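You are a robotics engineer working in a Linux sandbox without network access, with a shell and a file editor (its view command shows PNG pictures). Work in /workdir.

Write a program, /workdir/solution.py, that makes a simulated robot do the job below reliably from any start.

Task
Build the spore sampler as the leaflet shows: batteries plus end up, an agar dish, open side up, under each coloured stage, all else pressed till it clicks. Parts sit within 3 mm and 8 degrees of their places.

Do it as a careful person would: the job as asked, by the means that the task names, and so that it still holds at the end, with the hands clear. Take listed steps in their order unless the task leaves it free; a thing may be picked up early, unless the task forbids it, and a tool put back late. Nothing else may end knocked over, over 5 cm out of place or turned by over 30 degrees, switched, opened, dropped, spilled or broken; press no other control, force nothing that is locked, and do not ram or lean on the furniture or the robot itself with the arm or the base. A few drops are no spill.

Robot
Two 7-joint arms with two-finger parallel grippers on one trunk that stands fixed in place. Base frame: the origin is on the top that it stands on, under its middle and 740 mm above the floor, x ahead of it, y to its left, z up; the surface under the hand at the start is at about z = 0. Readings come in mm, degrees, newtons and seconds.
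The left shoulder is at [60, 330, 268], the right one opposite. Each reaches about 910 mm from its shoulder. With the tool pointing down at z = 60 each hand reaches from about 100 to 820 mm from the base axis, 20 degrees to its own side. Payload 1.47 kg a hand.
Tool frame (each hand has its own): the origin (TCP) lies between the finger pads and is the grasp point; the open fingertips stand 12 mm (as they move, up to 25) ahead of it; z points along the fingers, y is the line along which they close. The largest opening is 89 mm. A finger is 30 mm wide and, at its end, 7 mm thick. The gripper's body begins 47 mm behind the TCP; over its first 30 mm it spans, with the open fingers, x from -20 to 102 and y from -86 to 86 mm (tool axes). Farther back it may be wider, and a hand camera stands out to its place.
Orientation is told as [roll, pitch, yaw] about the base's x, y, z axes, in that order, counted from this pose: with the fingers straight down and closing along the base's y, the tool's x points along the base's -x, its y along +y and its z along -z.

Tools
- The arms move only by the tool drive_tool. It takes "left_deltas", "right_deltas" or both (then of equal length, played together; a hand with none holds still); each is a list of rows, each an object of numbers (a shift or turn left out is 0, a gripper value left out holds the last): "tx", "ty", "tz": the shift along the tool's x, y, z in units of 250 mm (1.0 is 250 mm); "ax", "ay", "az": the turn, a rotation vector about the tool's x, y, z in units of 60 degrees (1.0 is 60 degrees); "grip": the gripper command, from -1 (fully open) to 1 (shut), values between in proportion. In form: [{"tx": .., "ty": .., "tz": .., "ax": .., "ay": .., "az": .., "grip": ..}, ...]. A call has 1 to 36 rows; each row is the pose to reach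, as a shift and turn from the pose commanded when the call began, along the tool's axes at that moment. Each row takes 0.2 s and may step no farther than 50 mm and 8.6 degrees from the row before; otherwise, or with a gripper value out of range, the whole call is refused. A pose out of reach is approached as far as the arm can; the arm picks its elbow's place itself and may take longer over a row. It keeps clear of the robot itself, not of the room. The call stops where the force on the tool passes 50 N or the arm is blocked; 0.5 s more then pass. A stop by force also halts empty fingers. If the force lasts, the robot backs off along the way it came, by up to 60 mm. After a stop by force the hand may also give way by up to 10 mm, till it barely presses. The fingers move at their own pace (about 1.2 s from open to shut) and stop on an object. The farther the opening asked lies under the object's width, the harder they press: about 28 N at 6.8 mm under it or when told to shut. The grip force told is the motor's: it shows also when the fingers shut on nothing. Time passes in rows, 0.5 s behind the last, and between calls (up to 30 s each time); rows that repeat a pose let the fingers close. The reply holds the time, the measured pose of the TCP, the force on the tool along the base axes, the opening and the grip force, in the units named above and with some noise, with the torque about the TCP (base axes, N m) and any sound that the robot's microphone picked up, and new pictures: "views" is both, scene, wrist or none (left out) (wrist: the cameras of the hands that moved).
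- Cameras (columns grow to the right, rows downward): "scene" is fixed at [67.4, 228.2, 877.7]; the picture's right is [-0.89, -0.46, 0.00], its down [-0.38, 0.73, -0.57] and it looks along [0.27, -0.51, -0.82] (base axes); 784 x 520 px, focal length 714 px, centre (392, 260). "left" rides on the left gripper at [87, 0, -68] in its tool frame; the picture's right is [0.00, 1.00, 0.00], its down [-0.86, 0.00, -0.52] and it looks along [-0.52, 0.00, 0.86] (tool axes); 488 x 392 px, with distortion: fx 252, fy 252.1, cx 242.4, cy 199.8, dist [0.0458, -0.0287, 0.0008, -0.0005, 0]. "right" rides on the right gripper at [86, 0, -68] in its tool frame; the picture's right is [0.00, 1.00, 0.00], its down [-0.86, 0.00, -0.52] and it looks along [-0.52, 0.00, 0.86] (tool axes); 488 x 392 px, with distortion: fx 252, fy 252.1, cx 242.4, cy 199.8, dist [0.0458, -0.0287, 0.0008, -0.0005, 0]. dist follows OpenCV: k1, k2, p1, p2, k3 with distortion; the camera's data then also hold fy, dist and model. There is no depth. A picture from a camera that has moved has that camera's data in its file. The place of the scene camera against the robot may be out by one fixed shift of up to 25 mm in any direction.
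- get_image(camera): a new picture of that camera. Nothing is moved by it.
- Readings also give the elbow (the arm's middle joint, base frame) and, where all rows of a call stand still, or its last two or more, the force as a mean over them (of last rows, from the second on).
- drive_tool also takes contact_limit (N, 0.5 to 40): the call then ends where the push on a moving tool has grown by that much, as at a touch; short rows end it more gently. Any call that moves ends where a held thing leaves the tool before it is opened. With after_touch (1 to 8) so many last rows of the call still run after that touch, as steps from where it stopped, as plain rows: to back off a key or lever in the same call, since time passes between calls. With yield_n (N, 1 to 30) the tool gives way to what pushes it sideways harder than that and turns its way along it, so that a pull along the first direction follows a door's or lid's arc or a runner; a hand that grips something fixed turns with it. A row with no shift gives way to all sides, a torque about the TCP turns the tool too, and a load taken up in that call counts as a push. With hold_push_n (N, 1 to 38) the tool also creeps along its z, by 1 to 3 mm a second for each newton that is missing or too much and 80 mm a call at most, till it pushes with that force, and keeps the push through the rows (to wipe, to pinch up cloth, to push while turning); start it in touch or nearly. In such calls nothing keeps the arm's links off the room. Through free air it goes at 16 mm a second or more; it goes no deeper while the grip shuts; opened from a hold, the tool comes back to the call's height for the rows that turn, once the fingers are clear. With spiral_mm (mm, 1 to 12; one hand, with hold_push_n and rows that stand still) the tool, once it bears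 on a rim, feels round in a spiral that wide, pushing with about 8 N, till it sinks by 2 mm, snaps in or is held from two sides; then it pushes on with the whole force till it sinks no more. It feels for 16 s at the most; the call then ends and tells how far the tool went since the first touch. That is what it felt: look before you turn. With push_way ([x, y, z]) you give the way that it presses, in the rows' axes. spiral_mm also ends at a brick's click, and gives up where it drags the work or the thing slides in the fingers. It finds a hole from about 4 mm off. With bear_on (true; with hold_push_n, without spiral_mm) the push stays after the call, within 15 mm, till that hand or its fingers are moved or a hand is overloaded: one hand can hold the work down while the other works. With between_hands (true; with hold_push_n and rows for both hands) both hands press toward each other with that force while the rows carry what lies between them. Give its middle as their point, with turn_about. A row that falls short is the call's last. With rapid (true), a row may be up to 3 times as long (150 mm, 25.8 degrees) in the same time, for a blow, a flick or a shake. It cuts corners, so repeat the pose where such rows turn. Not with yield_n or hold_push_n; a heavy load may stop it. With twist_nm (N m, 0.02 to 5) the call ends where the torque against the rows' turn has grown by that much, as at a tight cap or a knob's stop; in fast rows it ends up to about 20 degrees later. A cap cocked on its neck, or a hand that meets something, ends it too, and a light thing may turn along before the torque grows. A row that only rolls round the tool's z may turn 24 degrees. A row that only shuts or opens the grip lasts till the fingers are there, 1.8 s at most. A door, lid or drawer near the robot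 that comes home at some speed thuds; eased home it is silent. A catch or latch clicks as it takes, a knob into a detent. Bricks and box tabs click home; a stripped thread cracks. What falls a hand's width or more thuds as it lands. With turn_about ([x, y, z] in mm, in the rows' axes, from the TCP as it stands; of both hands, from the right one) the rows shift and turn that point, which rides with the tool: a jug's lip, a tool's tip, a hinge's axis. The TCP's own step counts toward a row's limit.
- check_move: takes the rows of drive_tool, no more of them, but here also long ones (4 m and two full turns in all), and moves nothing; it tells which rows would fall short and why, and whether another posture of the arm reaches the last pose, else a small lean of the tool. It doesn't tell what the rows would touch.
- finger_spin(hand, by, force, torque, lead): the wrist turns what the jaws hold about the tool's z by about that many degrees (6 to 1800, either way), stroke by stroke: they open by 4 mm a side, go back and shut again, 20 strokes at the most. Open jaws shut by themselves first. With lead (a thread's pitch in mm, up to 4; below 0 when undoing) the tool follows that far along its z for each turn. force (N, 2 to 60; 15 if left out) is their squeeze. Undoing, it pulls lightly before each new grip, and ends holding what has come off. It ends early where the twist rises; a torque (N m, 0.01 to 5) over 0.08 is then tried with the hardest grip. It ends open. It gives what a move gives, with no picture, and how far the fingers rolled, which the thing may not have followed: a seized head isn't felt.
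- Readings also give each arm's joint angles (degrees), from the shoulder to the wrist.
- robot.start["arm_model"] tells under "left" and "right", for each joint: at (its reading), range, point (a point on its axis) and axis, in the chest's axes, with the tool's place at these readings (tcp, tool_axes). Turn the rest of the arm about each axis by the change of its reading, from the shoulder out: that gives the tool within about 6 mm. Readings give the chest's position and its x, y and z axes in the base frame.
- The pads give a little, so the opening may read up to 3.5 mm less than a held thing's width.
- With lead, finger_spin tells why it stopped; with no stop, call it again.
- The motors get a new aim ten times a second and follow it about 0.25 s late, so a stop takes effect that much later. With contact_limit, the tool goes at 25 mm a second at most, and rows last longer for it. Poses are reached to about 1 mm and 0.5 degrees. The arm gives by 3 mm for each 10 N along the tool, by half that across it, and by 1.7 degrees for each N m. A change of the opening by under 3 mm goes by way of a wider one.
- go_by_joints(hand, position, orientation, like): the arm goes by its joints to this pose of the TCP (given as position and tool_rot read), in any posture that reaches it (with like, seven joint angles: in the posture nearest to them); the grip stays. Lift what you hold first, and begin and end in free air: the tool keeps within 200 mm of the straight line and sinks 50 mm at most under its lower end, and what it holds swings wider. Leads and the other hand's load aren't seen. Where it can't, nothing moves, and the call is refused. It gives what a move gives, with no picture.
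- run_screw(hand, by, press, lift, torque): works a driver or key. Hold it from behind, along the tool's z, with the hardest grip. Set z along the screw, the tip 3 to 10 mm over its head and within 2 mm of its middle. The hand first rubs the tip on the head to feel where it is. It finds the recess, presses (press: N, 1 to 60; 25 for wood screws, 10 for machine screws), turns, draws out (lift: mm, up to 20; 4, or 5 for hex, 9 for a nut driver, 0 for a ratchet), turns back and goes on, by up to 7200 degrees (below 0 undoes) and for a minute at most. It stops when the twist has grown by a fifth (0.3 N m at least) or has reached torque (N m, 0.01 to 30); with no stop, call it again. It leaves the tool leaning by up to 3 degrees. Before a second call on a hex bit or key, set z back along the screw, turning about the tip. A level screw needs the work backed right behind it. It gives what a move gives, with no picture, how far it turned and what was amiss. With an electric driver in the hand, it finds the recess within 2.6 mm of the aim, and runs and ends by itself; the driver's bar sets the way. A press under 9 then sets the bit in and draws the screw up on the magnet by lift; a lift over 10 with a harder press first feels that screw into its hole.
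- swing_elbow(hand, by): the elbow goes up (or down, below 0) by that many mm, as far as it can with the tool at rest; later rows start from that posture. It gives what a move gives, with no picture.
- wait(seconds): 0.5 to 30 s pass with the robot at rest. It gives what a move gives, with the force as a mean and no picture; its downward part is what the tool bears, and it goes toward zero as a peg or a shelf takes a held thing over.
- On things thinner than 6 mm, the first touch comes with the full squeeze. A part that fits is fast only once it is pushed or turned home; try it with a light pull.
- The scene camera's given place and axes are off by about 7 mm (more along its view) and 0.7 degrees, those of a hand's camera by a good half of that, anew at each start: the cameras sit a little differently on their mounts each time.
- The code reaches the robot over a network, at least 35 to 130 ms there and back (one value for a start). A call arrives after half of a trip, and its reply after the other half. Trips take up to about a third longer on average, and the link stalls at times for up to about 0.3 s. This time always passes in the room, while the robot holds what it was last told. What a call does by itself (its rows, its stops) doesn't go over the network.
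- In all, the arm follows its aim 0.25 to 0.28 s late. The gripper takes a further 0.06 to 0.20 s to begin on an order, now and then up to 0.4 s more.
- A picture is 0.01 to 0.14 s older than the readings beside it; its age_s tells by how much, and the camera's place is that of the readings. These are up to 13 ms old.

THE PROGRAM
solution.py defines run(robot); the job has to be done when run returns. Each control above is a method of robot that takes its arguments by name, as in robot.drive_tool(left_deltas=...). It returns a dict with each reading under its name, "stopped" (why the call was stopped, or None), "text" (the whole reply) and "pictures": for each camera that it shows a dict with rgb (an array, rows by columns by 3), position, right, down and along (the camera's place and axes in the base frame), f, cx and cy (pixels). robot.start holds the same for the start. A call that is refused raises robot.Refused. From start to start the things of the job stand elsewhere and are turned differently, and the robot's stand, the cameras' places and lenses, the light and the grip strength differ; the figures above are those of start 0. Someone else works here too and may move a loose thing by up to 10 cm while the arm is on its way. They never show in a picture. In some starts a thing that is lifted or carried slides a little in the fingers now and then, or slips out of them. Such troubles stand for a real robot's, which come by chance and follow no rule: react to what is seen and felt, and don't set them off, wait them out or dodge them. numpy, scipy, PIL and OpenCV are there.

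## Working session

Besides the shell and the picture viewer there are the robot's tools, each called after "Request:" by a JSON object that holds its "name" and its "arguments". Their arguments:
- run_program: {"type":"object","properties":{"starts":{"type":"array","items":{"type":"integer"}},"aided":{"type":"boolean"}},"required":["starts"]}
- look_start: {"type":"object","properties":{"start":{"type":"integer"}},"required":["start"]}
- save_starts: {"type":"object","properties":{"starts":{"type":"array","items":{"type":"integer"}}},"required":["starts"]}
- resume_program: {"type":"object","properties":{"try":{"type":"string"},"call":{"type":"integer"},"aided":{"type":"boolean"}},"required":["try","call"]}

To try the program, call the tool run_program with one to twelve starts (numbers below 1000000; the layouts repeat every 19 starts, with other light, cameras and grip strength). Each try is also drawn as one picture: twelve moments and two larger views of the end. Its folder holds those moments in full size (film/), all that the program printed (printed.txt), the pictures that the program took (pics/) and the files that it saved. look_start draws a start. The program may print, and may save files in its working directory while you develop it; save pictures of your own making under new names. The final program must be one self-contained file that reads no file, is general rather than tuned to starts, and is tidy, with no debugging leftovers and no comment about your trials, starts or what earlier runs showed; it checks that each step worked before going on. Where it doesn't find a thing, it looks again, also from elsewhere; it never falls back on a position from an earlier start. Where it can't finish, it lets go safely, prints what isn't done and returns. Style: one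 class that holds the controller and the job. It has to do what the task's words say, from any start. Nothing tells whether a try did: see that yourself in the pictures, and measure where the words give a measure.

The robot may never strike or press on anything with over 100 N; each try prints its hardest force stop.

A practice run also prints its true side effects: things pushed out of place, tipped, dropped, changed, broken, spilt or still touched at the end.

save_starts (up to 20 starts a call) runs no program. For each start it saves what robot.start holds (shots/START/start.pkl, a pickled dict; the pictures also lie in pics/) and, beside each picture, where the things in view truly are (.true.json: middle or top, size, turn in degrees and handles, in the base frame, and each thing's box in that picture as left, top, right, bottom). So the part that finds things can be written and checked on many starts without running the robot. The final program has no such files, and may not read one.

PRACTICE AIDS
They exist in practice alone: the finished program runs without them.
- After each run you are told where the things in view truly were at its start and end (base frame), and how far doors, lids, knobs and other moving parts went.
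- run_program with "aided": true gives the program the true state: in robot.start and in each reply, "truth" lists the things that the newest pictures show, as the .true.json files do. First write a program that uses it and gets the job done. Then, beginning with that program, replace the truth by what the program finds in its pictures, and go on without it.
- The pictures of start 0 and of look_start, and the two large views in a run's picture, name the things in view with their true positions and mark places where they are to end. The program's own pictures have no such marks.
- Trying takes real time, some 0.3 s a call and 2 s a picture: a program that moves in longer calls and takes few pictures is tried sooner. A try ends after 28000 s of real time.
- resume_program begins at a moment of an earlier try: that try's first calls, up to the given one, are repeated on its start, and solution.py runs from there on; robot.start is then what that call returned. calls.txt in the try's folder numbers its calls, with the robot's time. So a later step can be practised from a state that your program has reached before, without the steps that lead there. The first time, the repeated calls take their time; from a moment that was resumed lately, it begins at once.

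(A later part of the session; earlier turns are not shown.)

View /workdir/tmp/m0.png

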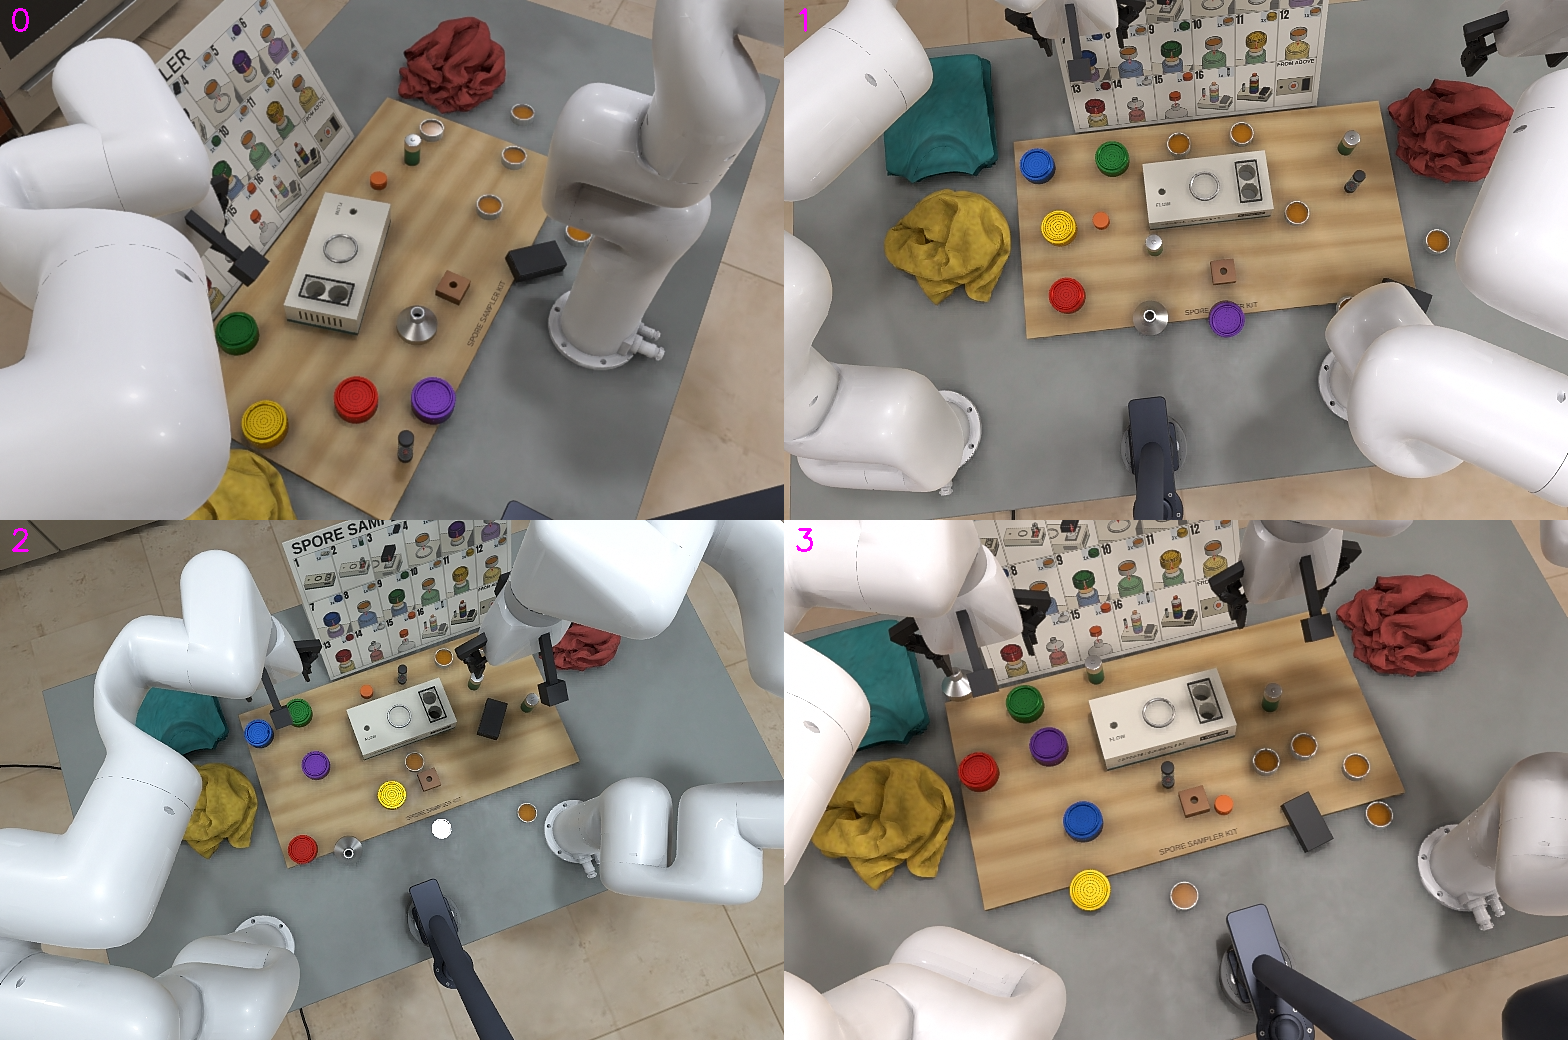

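View /workdir/tmp/m1.png

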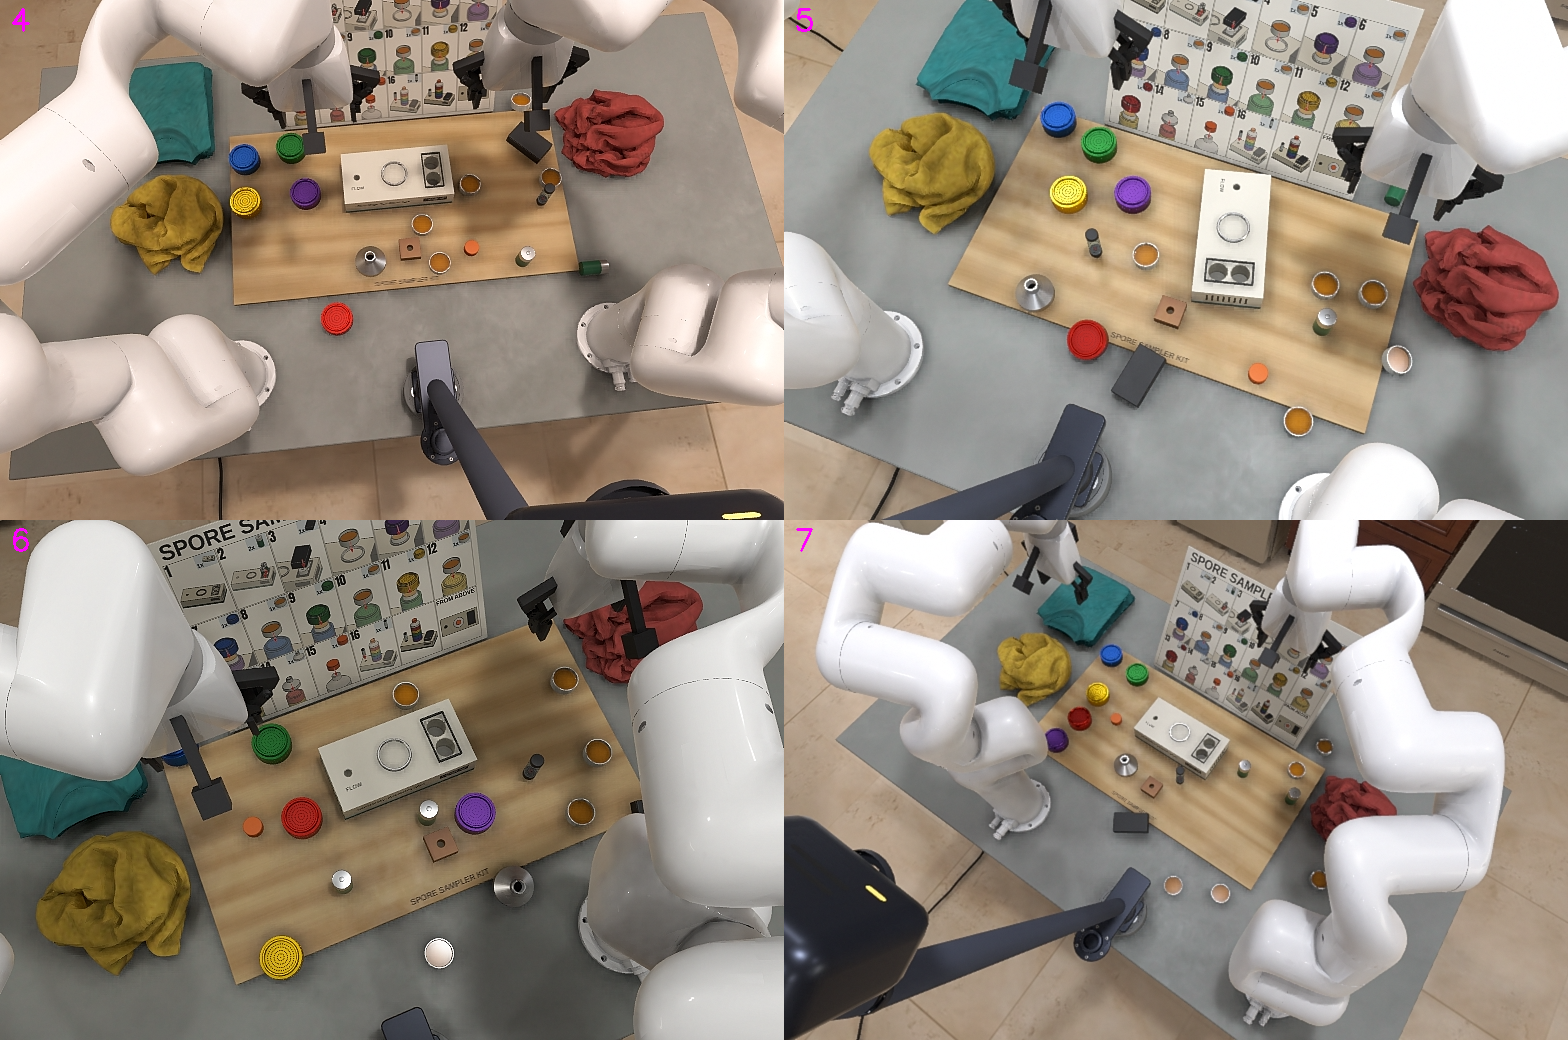

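View /workdir/tmp/m2.png

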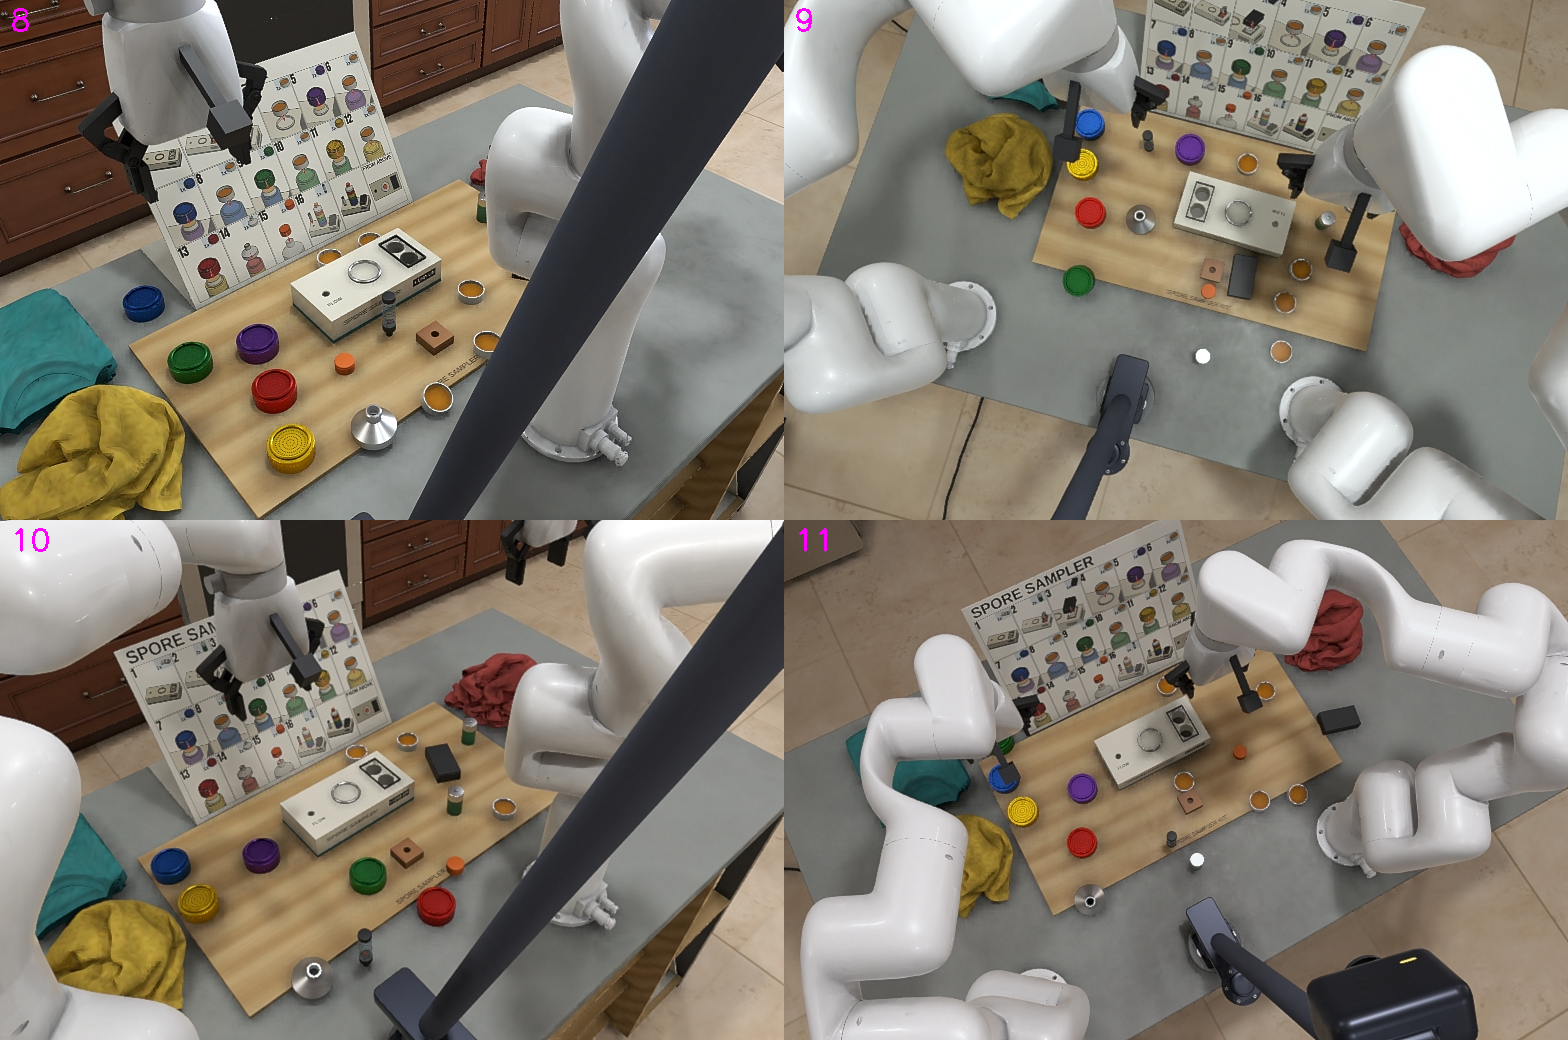

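View /workdir/tmp/m3.png

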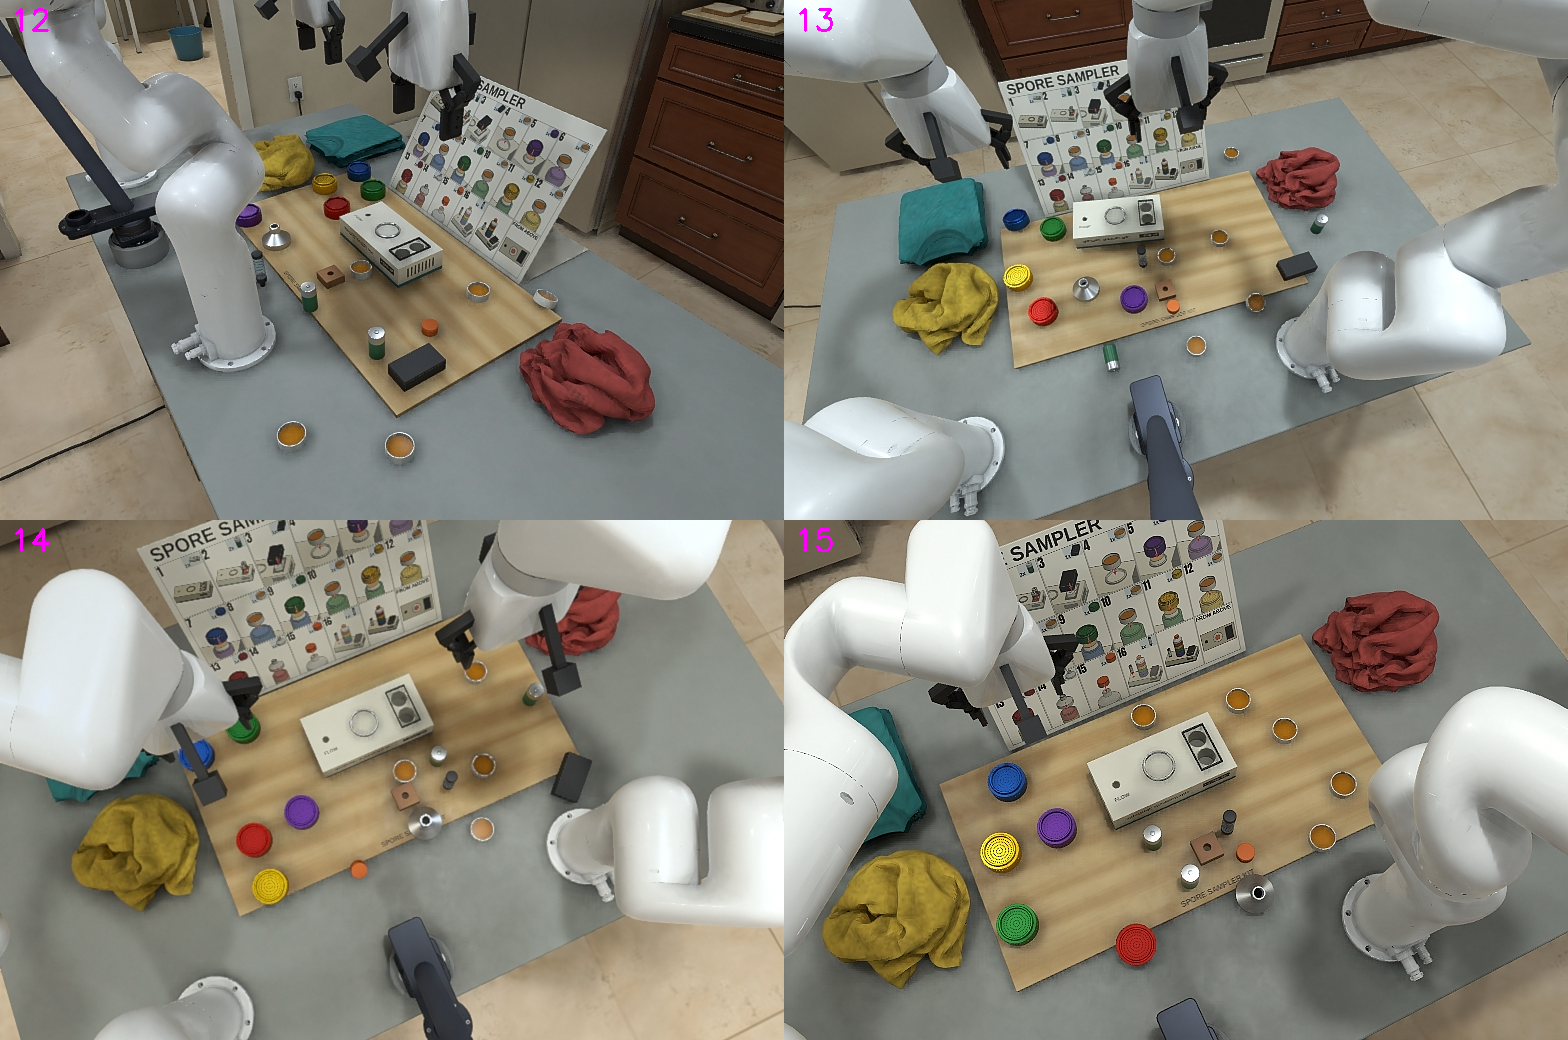

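View /workdir/tmp/m4.png

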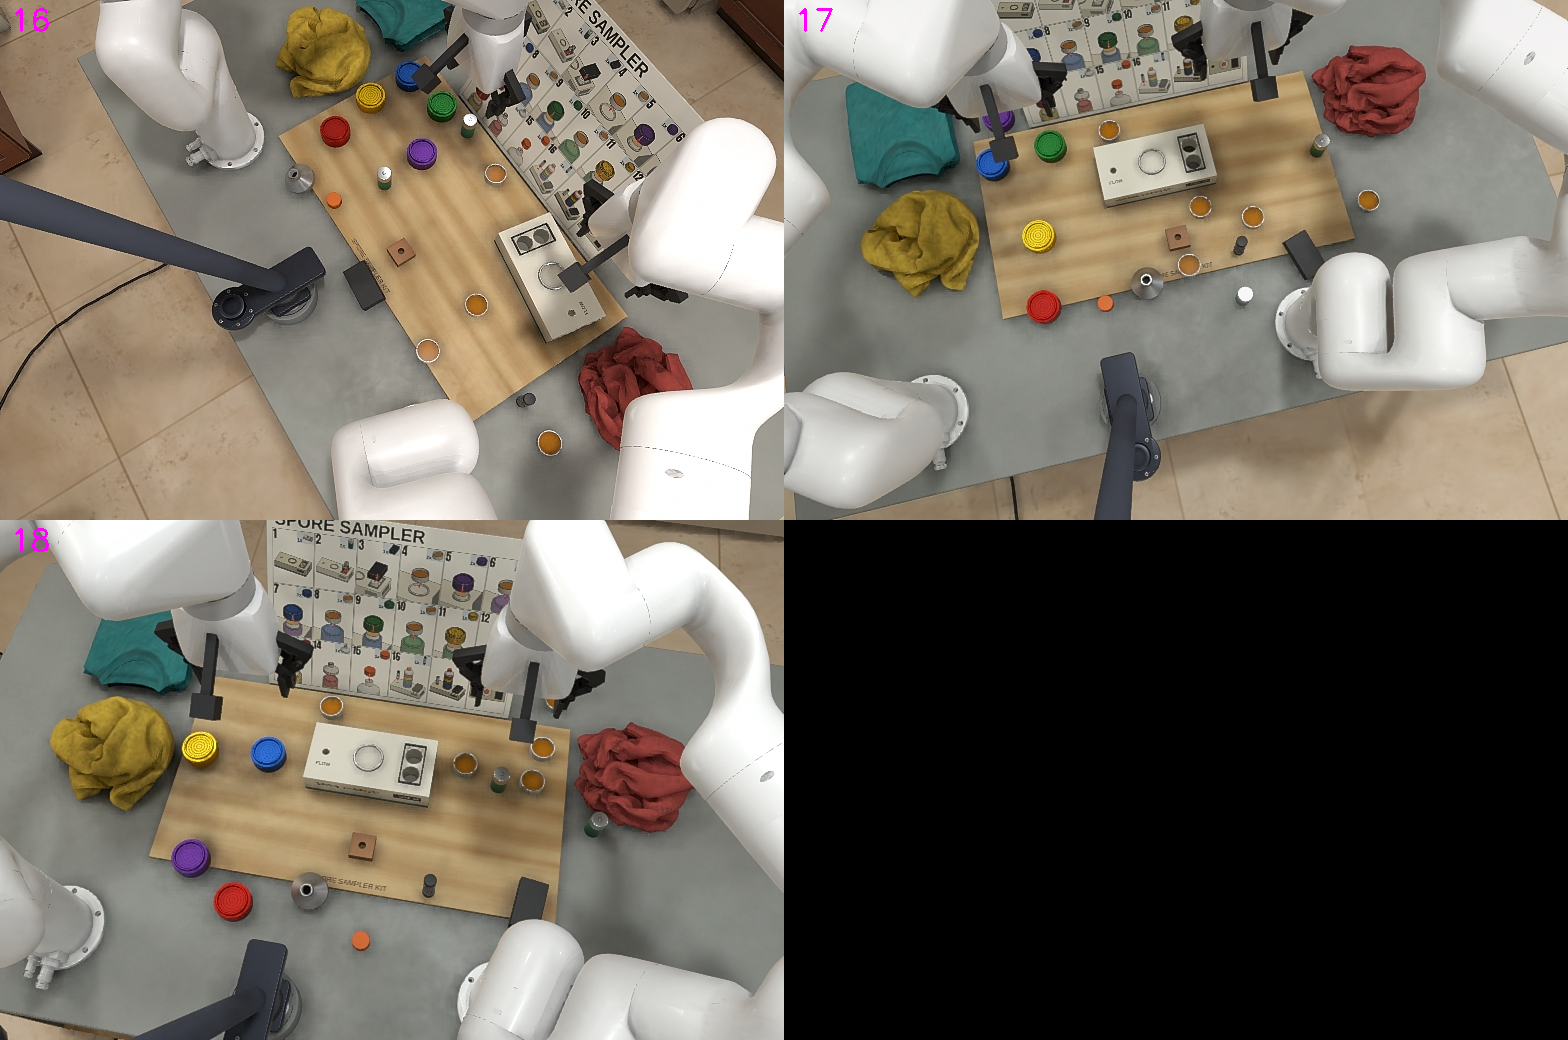

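```bash
cd /workdir; cat > lib0.py <<'E'
import numpy as np, time, pickle, json
from scipy.spatial.transform import Rotation as Rot
R0=np.diag([-1.,1,-1])
def rpy(r,p,y): return Rot.from_euler('xyz',[r,p,y],degrees=True).as_matrix()@R0
class X:
    def __init__(s,robot):
        s.r=robot; s.last=robot.start; s.n=0
    def pose(s,h):
        return np.array(s.last[h+'_position'],float), rpy(*s.last[h+'_tool_rot'])
    def rows(s,h,p,R,grip=None,step=40,astep=8,p0=None,R0_=None):
        p0,Rc=s.pose(h)
        d=Rc.T@(np.array(p,float)-p0); rv=Rot.from_matrix(Rc.T@R).as_rotvec(degrees=True)
        n=int(max(1,np.ceil(np.linalg.norm(d)/step),np.ceil(np.linalg.norm(rv)/astep)))
        out=[]
        for i in range(1,n+1):
            a=d*i/n/250; b=rv*i/n/60
            row=dict(tx=a[0],ty=a[1],tz=a[2],ax=b[0],ay=b[1],az=b[2])
            row={k:float(v) for k,v in row.items()}
            if grip is not None: row['grip']=float(grip)
            out.append(row)
        return out
    def move(s,h,p,R,grip=None,step=40,hold=0,**kw):
        rows=s.rows(h,p,R,grip,step)
        rows+= [rows[-1]]*hold
        s.last=s.r.drive_tool(**{h+'_deltas':rows[:36]},**kw)
        if s.last['stopped']: print('STOP',s.last['stopped'])
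        return s.last
    def pic(s,c,name=None):
        o=s.r.get_image(camera=c)
        if name: pickle.dump(o,open(name+'.pkl','wb'))
        return o
    def look(s,h,campos,target,up_yaw=0):
        # camera at campos looking at target
        a=np.array(target,float)-campos; a/=np.linalg.norm(a)
        r=Rot.from_euler('z',up_yaw,degrees=True).apply([0,1,0]); r=r-a*(r@a); r/=np.linalg.norm(r)
        d=np.cross(a,r)
        C=np.array([[0,1,0],[-0.8554,0,-0.518],[-0.518,0,0.8554]]).T
        R=Rot.from_matrix(np.array([r,d,a]).T@C.T).as_matrix()
        return np.array(campos)-R@np.array([87,0,-68.]),R
E
cat lib0.py > solution.py; cat >> solution.py <<'E'
def run(robot):
    x=X(robot)
    print([a for a in dir(robot) if not a.startswith('__')])
    print(robot.start['truth'])
    x.move('right',[330,-450,380],rpy(0,0,0))
    print(x.last['text']); print(x.last.keys())
    # leaflet centre about (600,-80,130)
    for cam,tg in [((400,-80,260),(600,-80,130)),((460,0,270),(620,0,190)),((460,-160,270),(620,-160,190)),((430,20,190),(570,20,80)),((430,-80,190),(570,-80,80)),((430,-180,190),(570,-180,80))]:
        p,R=x.look('left',np.array(cam,float),tg)
        print(p)
        x.move('left',p,R,grip=-1,hold=1)
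        o=x.pic('left')
    print(o['text']); print(o.keys())
    x.pic('scene')
E
```

```text
(no output)
```

Request:
{"name": "run_program", "arguments": {"starts": [2], "aided": true}}

```text
start 2: the program ran to its end; ended at 14 s after 14 calls; force stops 0; side effects: none; picture: runs/002_start2/film.png
truly, at the start (base frame, mm): sampler base middle [393.0, -80.0, 35.0], turned -90.0 degrees; agar dish middle [493.0, -213.0, 17.0], turned -157.0 degrees; agar dish middle [494.0, -305.0, 17.0], turned 31.0 degrees; agar dish middle [157.0, -78.0, 8.0], turned -65.0 degrees; agar dish middle [302.0, -75.0, 17.0], turned 19.0 degrees; agar dish middle [127.0, -252.0, 8.0], turned -121.0 degrees; sampler battery middle [334.0, -339.0, 34.0], turned 29.0 degrees; sampler battery middle [418.0, -253.0, 34.0], turned -40.0 degrees; purple jet stage middle [364.0, 116.0, 23.0], turned 136.0 degrees; blue jet stage middle [468.0, 205.0, 23.0], turned -90.0 degrees; green jet stage middle [483.0, 115.0, 23.0], turned -90.0 degrees; yellow jet stage middle [253.0, -8.0, 23.0], turned 178.0 degrees; red jet stage middle [212.0, 194.0, 23.0], turned -116.0 degrees; inlet cone middle [177.0, 110.0, 27.0], turned -84.0 degrees; dust cap middle [479.0, -34.0, 17.0], turned -66.0 degrees; flow meter middle [475.0, -112.0, 47.0], turned -107.0 degrees
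truly, at the end (base frame, mm): sampler base middle [393.0, -80.0, 35.0], turned -90.0 degrees; agar dish middle [493.0, -213.0, 17.0], turned -157.0 degrees; agar dish middle [494.0, -305.0, 17.0], turned 31.0 degrees; agar dish middle [157.0, -78.0, 8.0], turned -65.0 degrees; agar dish middle [302.0, -75.0, 17.0], turned 19.0 degrees; agar dish middle [127.0, -252.0, 8.0], turned -121.0 degrees; sampler battery middle [334.0, -339.0, 34.0], turned 29.0 degrees; sampler battery middle [418.0, -253.0, 34.0], turned -40.0 degrees; purple jet stage middle [364.0, 116.0, 23.0], turned 136.0 degrees; blue jet stage middle [468.0, 205.0, 23.0], turned -90.0 degrees; yellow jet stage middle [253.0, -8.0, 23.0], turned 178.0 degrees; red jet stage middle [212.0, 194.0, 23.0], turned -116.0 degrees; inlet cone middle [177.0, 110.0, 27.0], turned -84.0 degrees; dust cap middle [479.0, -34.0, 17.0], turned -66.0 degrees; flow meter middle [475.0, -112.0, 47.0], turned -107.0 degrees; battery cover middle [332.0, -258.0, 20.0], turned -127.0 degrees
z': [9.0, 36.0]}, {'name': 'blue jet stage', 'centre': [468.0, 205.0, 23.0], 'size': [56.0, 56.0, 27.0], 'yaw': -90.0, 'tilt': 0, 'foot_top_z': [9.0, 36.0]}, {'name': 'green jet stage', 'centre': [483.0, 115.0, 23.0], 'size': [56.0, 56.0, 27.0], 'yaw': -90.0, 'tilt': 0, 'foot_top_z': [9.0, 36.0]}, {'name': 'yellow jet stage', 'centre': [253.0, -8.0, 23.0], 'size': [56.0, 56.0, 27.0], 'yaw': 178.0, 'tilt': 0, 'foot_top_z': [9.0, 36.0]}, {'name': 'red jet stage', 'centre': [212.0, 194.0, 23.0], 'size': [56.0, 56.0, 27.0], 'yaw': -116.0, 'tilt': 0, 'foot_top_z': [9.0, 36.0]}, {'name': 'inlet cone', 'centre': [177.0, 110.0, 27.0], 'size': [56.0, 56.0, 40.0], 'yaw': -84.0, 'tilt': 16, 'foot_top_z': [-1.0, 54.0]}, {'name': 'dust cap', 'centre':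 [479.0, -34.0, 17.0], 'size': [27.0, 27.0, 16.0], 'yaw': -66.0, 'tilt': 0, 'foot_top_z': [9.0, 25.0]}, {'name': 'flow meter', 'centre': [475.0, -112.0, 47.0], 'size': [19.0, 19.0, 75.0], 'yaw': -107.0, 'tilt': 0, 'foot_top_z': [9.0, 84.0]}]
t: 2.6
left_position: [448.6, 114.5, 277.1]
left_tool_rot: [0.0, 0.0, 0.0]
left_wrist_force: [0.5, 0.3, 0.2]
left_torque: [-0.06, 0.02, 0.0]
left_gripper_width: 88.8
left_gripper_force: 0.1
left_joint angles: [27.1, -6.4, 1.9, 115.9, 0.2, 70.5, -151.1]
left_elbow: [78.1, 317.6, 566.2]
right_position: [329.9, -448.9, 380.0]
right_tool_rot: [0.0, 0.0, 0.0]
right_wrist_force: [0.5, 0.5, 0.7]
right_torque: [0.04, -0.01, 0.01]
right_gripper_width: 89.1
right_gripper_force: 0.0
right_joint angles: [52.6, -56.6, -38.7, 119.5, -33.1, 107.2, -162.1]
right_elbow: [-50.1, -524.3, 464.4]
right joints allow a turn about the tool's z of: [360.0, -60.0]
chest position: [-0.1, -0.0, 267.9]
chest axes: [[1.0, 0.0, 0.0], [0.0, 1.0, 0.0], [0.0, 0.0, 1.0]]
dict_keys(['stopped', 'text', 't', 'left_position', 'left_tool_rot', 'left_wrist_force', 'left_torque', 'left_gripper_width', 'left_gripper_force', 'left_joint angles', 'left_elbow', 'right_position', 'right_tool_rot', 'right_wrist_force', 'right_torque', 'right_gripper_width', 'right_gripper_force', 'right_joint angles', 'right_elbow', "right joints allow a turn about the tool's z of", 'chest position', 'chest axes', 'truth', 'pictures'])
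[507.91468271 -80.         236.60296482]
[569.86165425   0.         258.89068294]
[ 569.86165425 -160.          258.89068294]
[535.388421    20.         157.04122696]
[535.388421   -80.         157.04122696]
[ 535.388421   -180.          157.04122696]
taken
dict_keys(['stopped', 'text', 'taken', 'truth', 'pictures'])
```

```bash
cd /workdir; ls -R runs/002_start2 | head -60; cat runs/002_start2/calls.txt | cut -c1-200; head -c 600 runs/002_start2/printed.txt
```

```text
runs/002_start2:
calls.txt
film
film.png
pics
printed.txt
solution.py

runs/002_start2/film:
00_0s.png
01_0s.png
02_7s.png
03_7s.png
04_7s.png
05_12s.png
06_12s.png
07_14s.png
08_14s.png
09_14s.png
10_14s.png
11_14s.png

runs/002_start2/pics:
000_left.json
000_left.png
000_right.json
000_right.png
000_scene.json
000_scene.png
003_left.json
003_left.png
006_left.json
006_left.png
008_left.json
008_left.png
010_left.json
010_left.png
013_left.json
013_left.png
015_left.json
015_left.png
016_scene.json
016_scene.png
1 2.6 s drive_tool
2 4.8 s drive_tool
3 4.9 s get_image
4 6.5 s drive_tool
5 6.5 s get_image
6 8.5 s drive_tool
7 8.6 s get_image
8 10.7 s drive_tool
9 10.7 s get_image
10 12.2 s drive_tool
11 12.3 s get_image
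12 13.8 s drive_tool
13 13.9 s get_image
14 14.1 s get_image
['Refused', '_answer', '_n', 'start']
[{'name': 'sampler base', 'centre': [393.0, -80.0, 35.0], 'size': [200.0, 100.0, 51.0], 'yaw': -90.0, 'tilt': 0, 'foot_top_z': [9.0, 60.0]}, {'name': 'agar dish', 'centre': [493.0, -213.0, 17.0], 'size': [39.0, 39.0, 15.0], 'yaw': -157.0, 'tilt': 0, 'foot_top_z': [9.0, 24.0]}, {'name': 'agar dish', 'centre': [494.0, -305.0, 17.0], 'size': [39.0, 39.0, 15.0], 'yaw': 31.0, 'tilt': 0, 'foot_top_z': [9.0, 24.0]}, {'name': 'agar dish', 'centre': [157.0, -78.0, 8.0], 'size': [39.0, 39.0, 15.0], 'yaw': -65.0, 'tilt': 0, 'foot_top_z': [0.0, 15.0]}, {'name': 'agar 
```

```bash
cd /workdir; cat > mont.py <<'E'
import sys, numpy as np, cv2
from PIL import Image
def mont(files,out,cols=3,scale=1.0,label=True):
    ims=[]
    for f in files:
        im=np.array(Image.open(f).convert('RGB')) if isinstance(f,str) else f
        if scale!=1: im=cv2.resize(im,None,fx=scale,fy=scale,interpolation=cv2.INTER_CUBIC if scale>1 else cv2.INTER_AREA)
        im=np.ascontiguousarray(im)
        if label and isinstance(f,str): cv2.putText(im,f.split('/')[-1][:-4],(4,14),0,0.45,(255,0,255),1)
        ims.append(im)
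    H=max(i.shape[0] for i in ims); W=max(i.shape[1] for i in ims)
    cols=min(cols,len(ims)); rows=(len(ims)+cols-1)//cols
    M=np.zeros((rows*H,cols*W,3),np.uint8)
    for k,i in enumerate(ims): M[k//cols*H:k//cols*H+i.shape[0],k%cols*W:k%cols*W+i.shape[1]]=i
    Image.fromarray(M).save(out)
if __name__=='__main__':
    mont(sys.argv[4:],sys.argv[1],int(sys.argv[2]),float(sys.argv[3]))
E
P=runs/002_start2/pics; python3 mont.py tmp/a.png 3 1 $P/003_left.png $P/006_left.png $P/008_left.png $P/010_left.png $P/013_left.png $P/015_left.png
```

```text
(no output)
```

View /workdir/tmp/a.png

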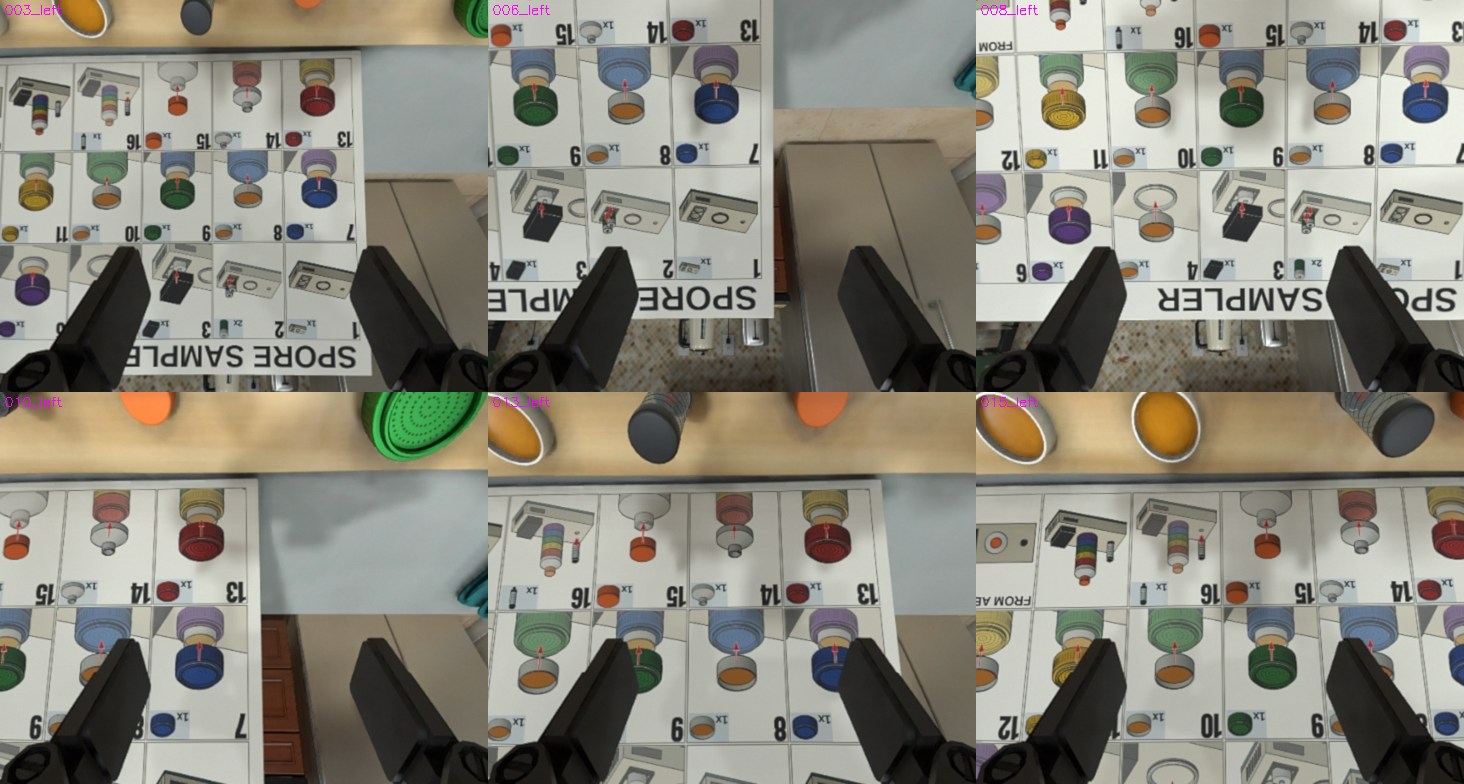

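```bash
cd /workdir; python3 - <<'E'
from mont import *
P='runs/002_start2/pics/'
L=lambda n:np.array(Image.open(P+n+'_left.png').convert('RGB'))[::-1,::-1]
a=L('008')[100:230,0:488]; b=L('015')[165:300,0:488]
mont([a,b],'tmp/a.png',1,3)
E
```

```text
(no output)
```

View /workdir/tmp/a.png

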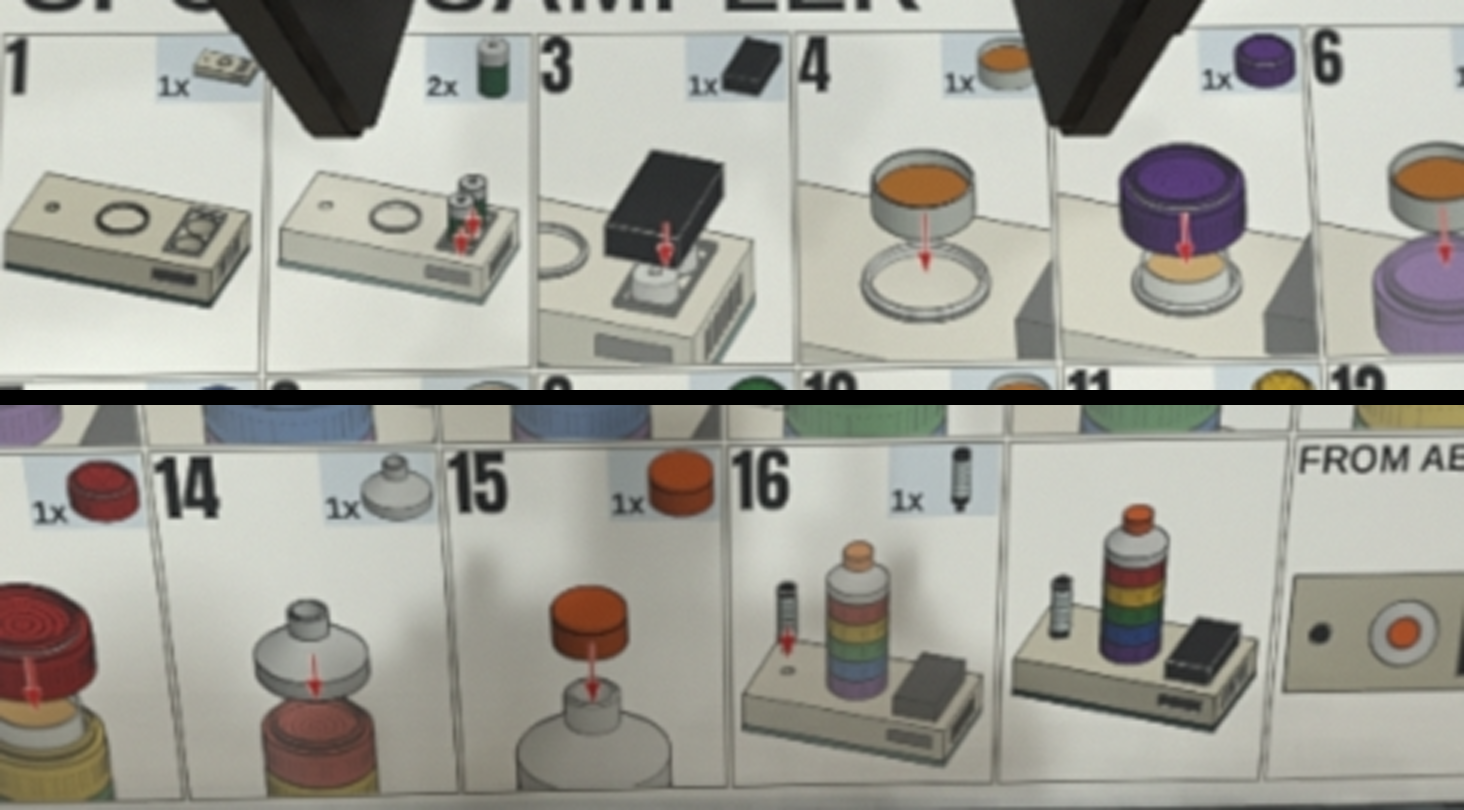

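```bash
cd /workdir
python3 - <<'E'
import pickle,numpy as np
from scipy.spatial.transform import Rotation as Rot
np.set_printoptions(precision=3,suppress=True,linewidth=150)
for s in (0,2,7):
  d=pickle.load(open(f'/workdir/shots/{s}/start.pkl','rb'))
  for h in ('left','right'):
    m=d['arm_model'][h]
    P=np.array(m['point']);A=np.array(m['axis']);q=np.array(m['at']);t=np.array(m['tcp']);T=np.array(m['tool_axes']).T
    P=P.copy();A=A.copy()
    for i in range(7):
        R=Rot.from_rotvec(-A[i]/np.linalg.norm(A[i])*np.radians(q[i])).as_matrix()
        for j in range(i+1,7): P[j]=P[i]+R@(P[j]-P[i]); A[j]=R@A[j]
        t=P[i]+R@(t-P[i]); T=R@T
    print(s,h,q, 'pos',d[h+'_position'],m['tcp'])
    if s==0: print(np.hstack([P,A]));
    print(t,T.ravel())
E
```

```text
0 left [  35.92   13.41    7.11   97.43   -1.76   69.27 -136.54] pos [461.5, -34.5, 245.3] [461.5, -34.6, -22.6]
[[ 60.    330.      0.      0.      0.     -1.   ]
 [ 60.    330.      0.     -0.      1.      0.   ]
 [ 59.999 329.948 292.988  -0.      0.     -1.   ]
 [112.538 329.989 293.083  -0.      1.      0.   ]
 [ 35.072 329.982 635.508   0.      0.     -1.   ]
 [ 35.072 329.982 635.508  -0.      1.      0.   ]
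 [-40.972 329.963 732.506   0.      0.     -1.   ]]
[-40.976 329.934 882.306] [-1.  0. -0. -0. -1. -0. -0. -0.  1.]
0 right [-87.73 -14.96  -0.96 123.45  -0.26  71.5   91.42] pos [68.5, -730.3, 282.7] [68.3, -730.4, 14.7]
[[  60.    -330.       0.       0.       0.       1.   ]
 [  60.    -330.       0.       0.       1.       0.   ]
 [  59.986 -330.011  293.036    0.      -0.       1.   ]
 [ 112.49  -330.041  293.086    0.       1.      -0.   ]
 [  35.053 -330.014  635.609    0.       0.       1.   ]
 [  35.053 -330.014  635.609    0.       1.      -0.   ]
 [ -40.957 -329.981  732.62     0.       0.       1.   ]]
[ -40.936 -329.968  882.42 ] [-1. -0.  0.  0. -1.  0.  0.  0.  1.]
2 left [  27.06   -6.39    1.88  115.89    0.22   70.5  -151.15] pos [448.5, 114.5, 277.1] [448.4, 114.4, 9.0]
[-41.02  329.833 882.416] [-1. -0. -0.  0. -1. -0. -0. -0.  1.]
2 right [  62.43  -39.67  -24.63  124.11  -15.43   92.82 -137.78] pos [330.4, -210.4, 368.5] [330.5, -210.2, 100.5]
[ -41.195 -330.046  882.365] [-1. -0. -0.  0. -1. -0. -0. -0.  1.]
7 left [-57.2  -15.96  35.28 124.22   9.77  69.23 153.53] pos [448.9, 457.3, 264.4] [448.8, 457.4, -3.5]
[-40.963 329.91  882.239] [-1.  0.  0. -0. -1. -0.  0. -0.  1.]
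7 right [  11.76   18.12   27.91   80.32   -8.42   83.62 -140.57] pos [522.8, -17.4, 323.5] [522.8, -17.3, 55.4]
[ -41.01  -330.     882.353] [-1.  0. -0. -0. -1.  0. -0.  0.  1.]
```

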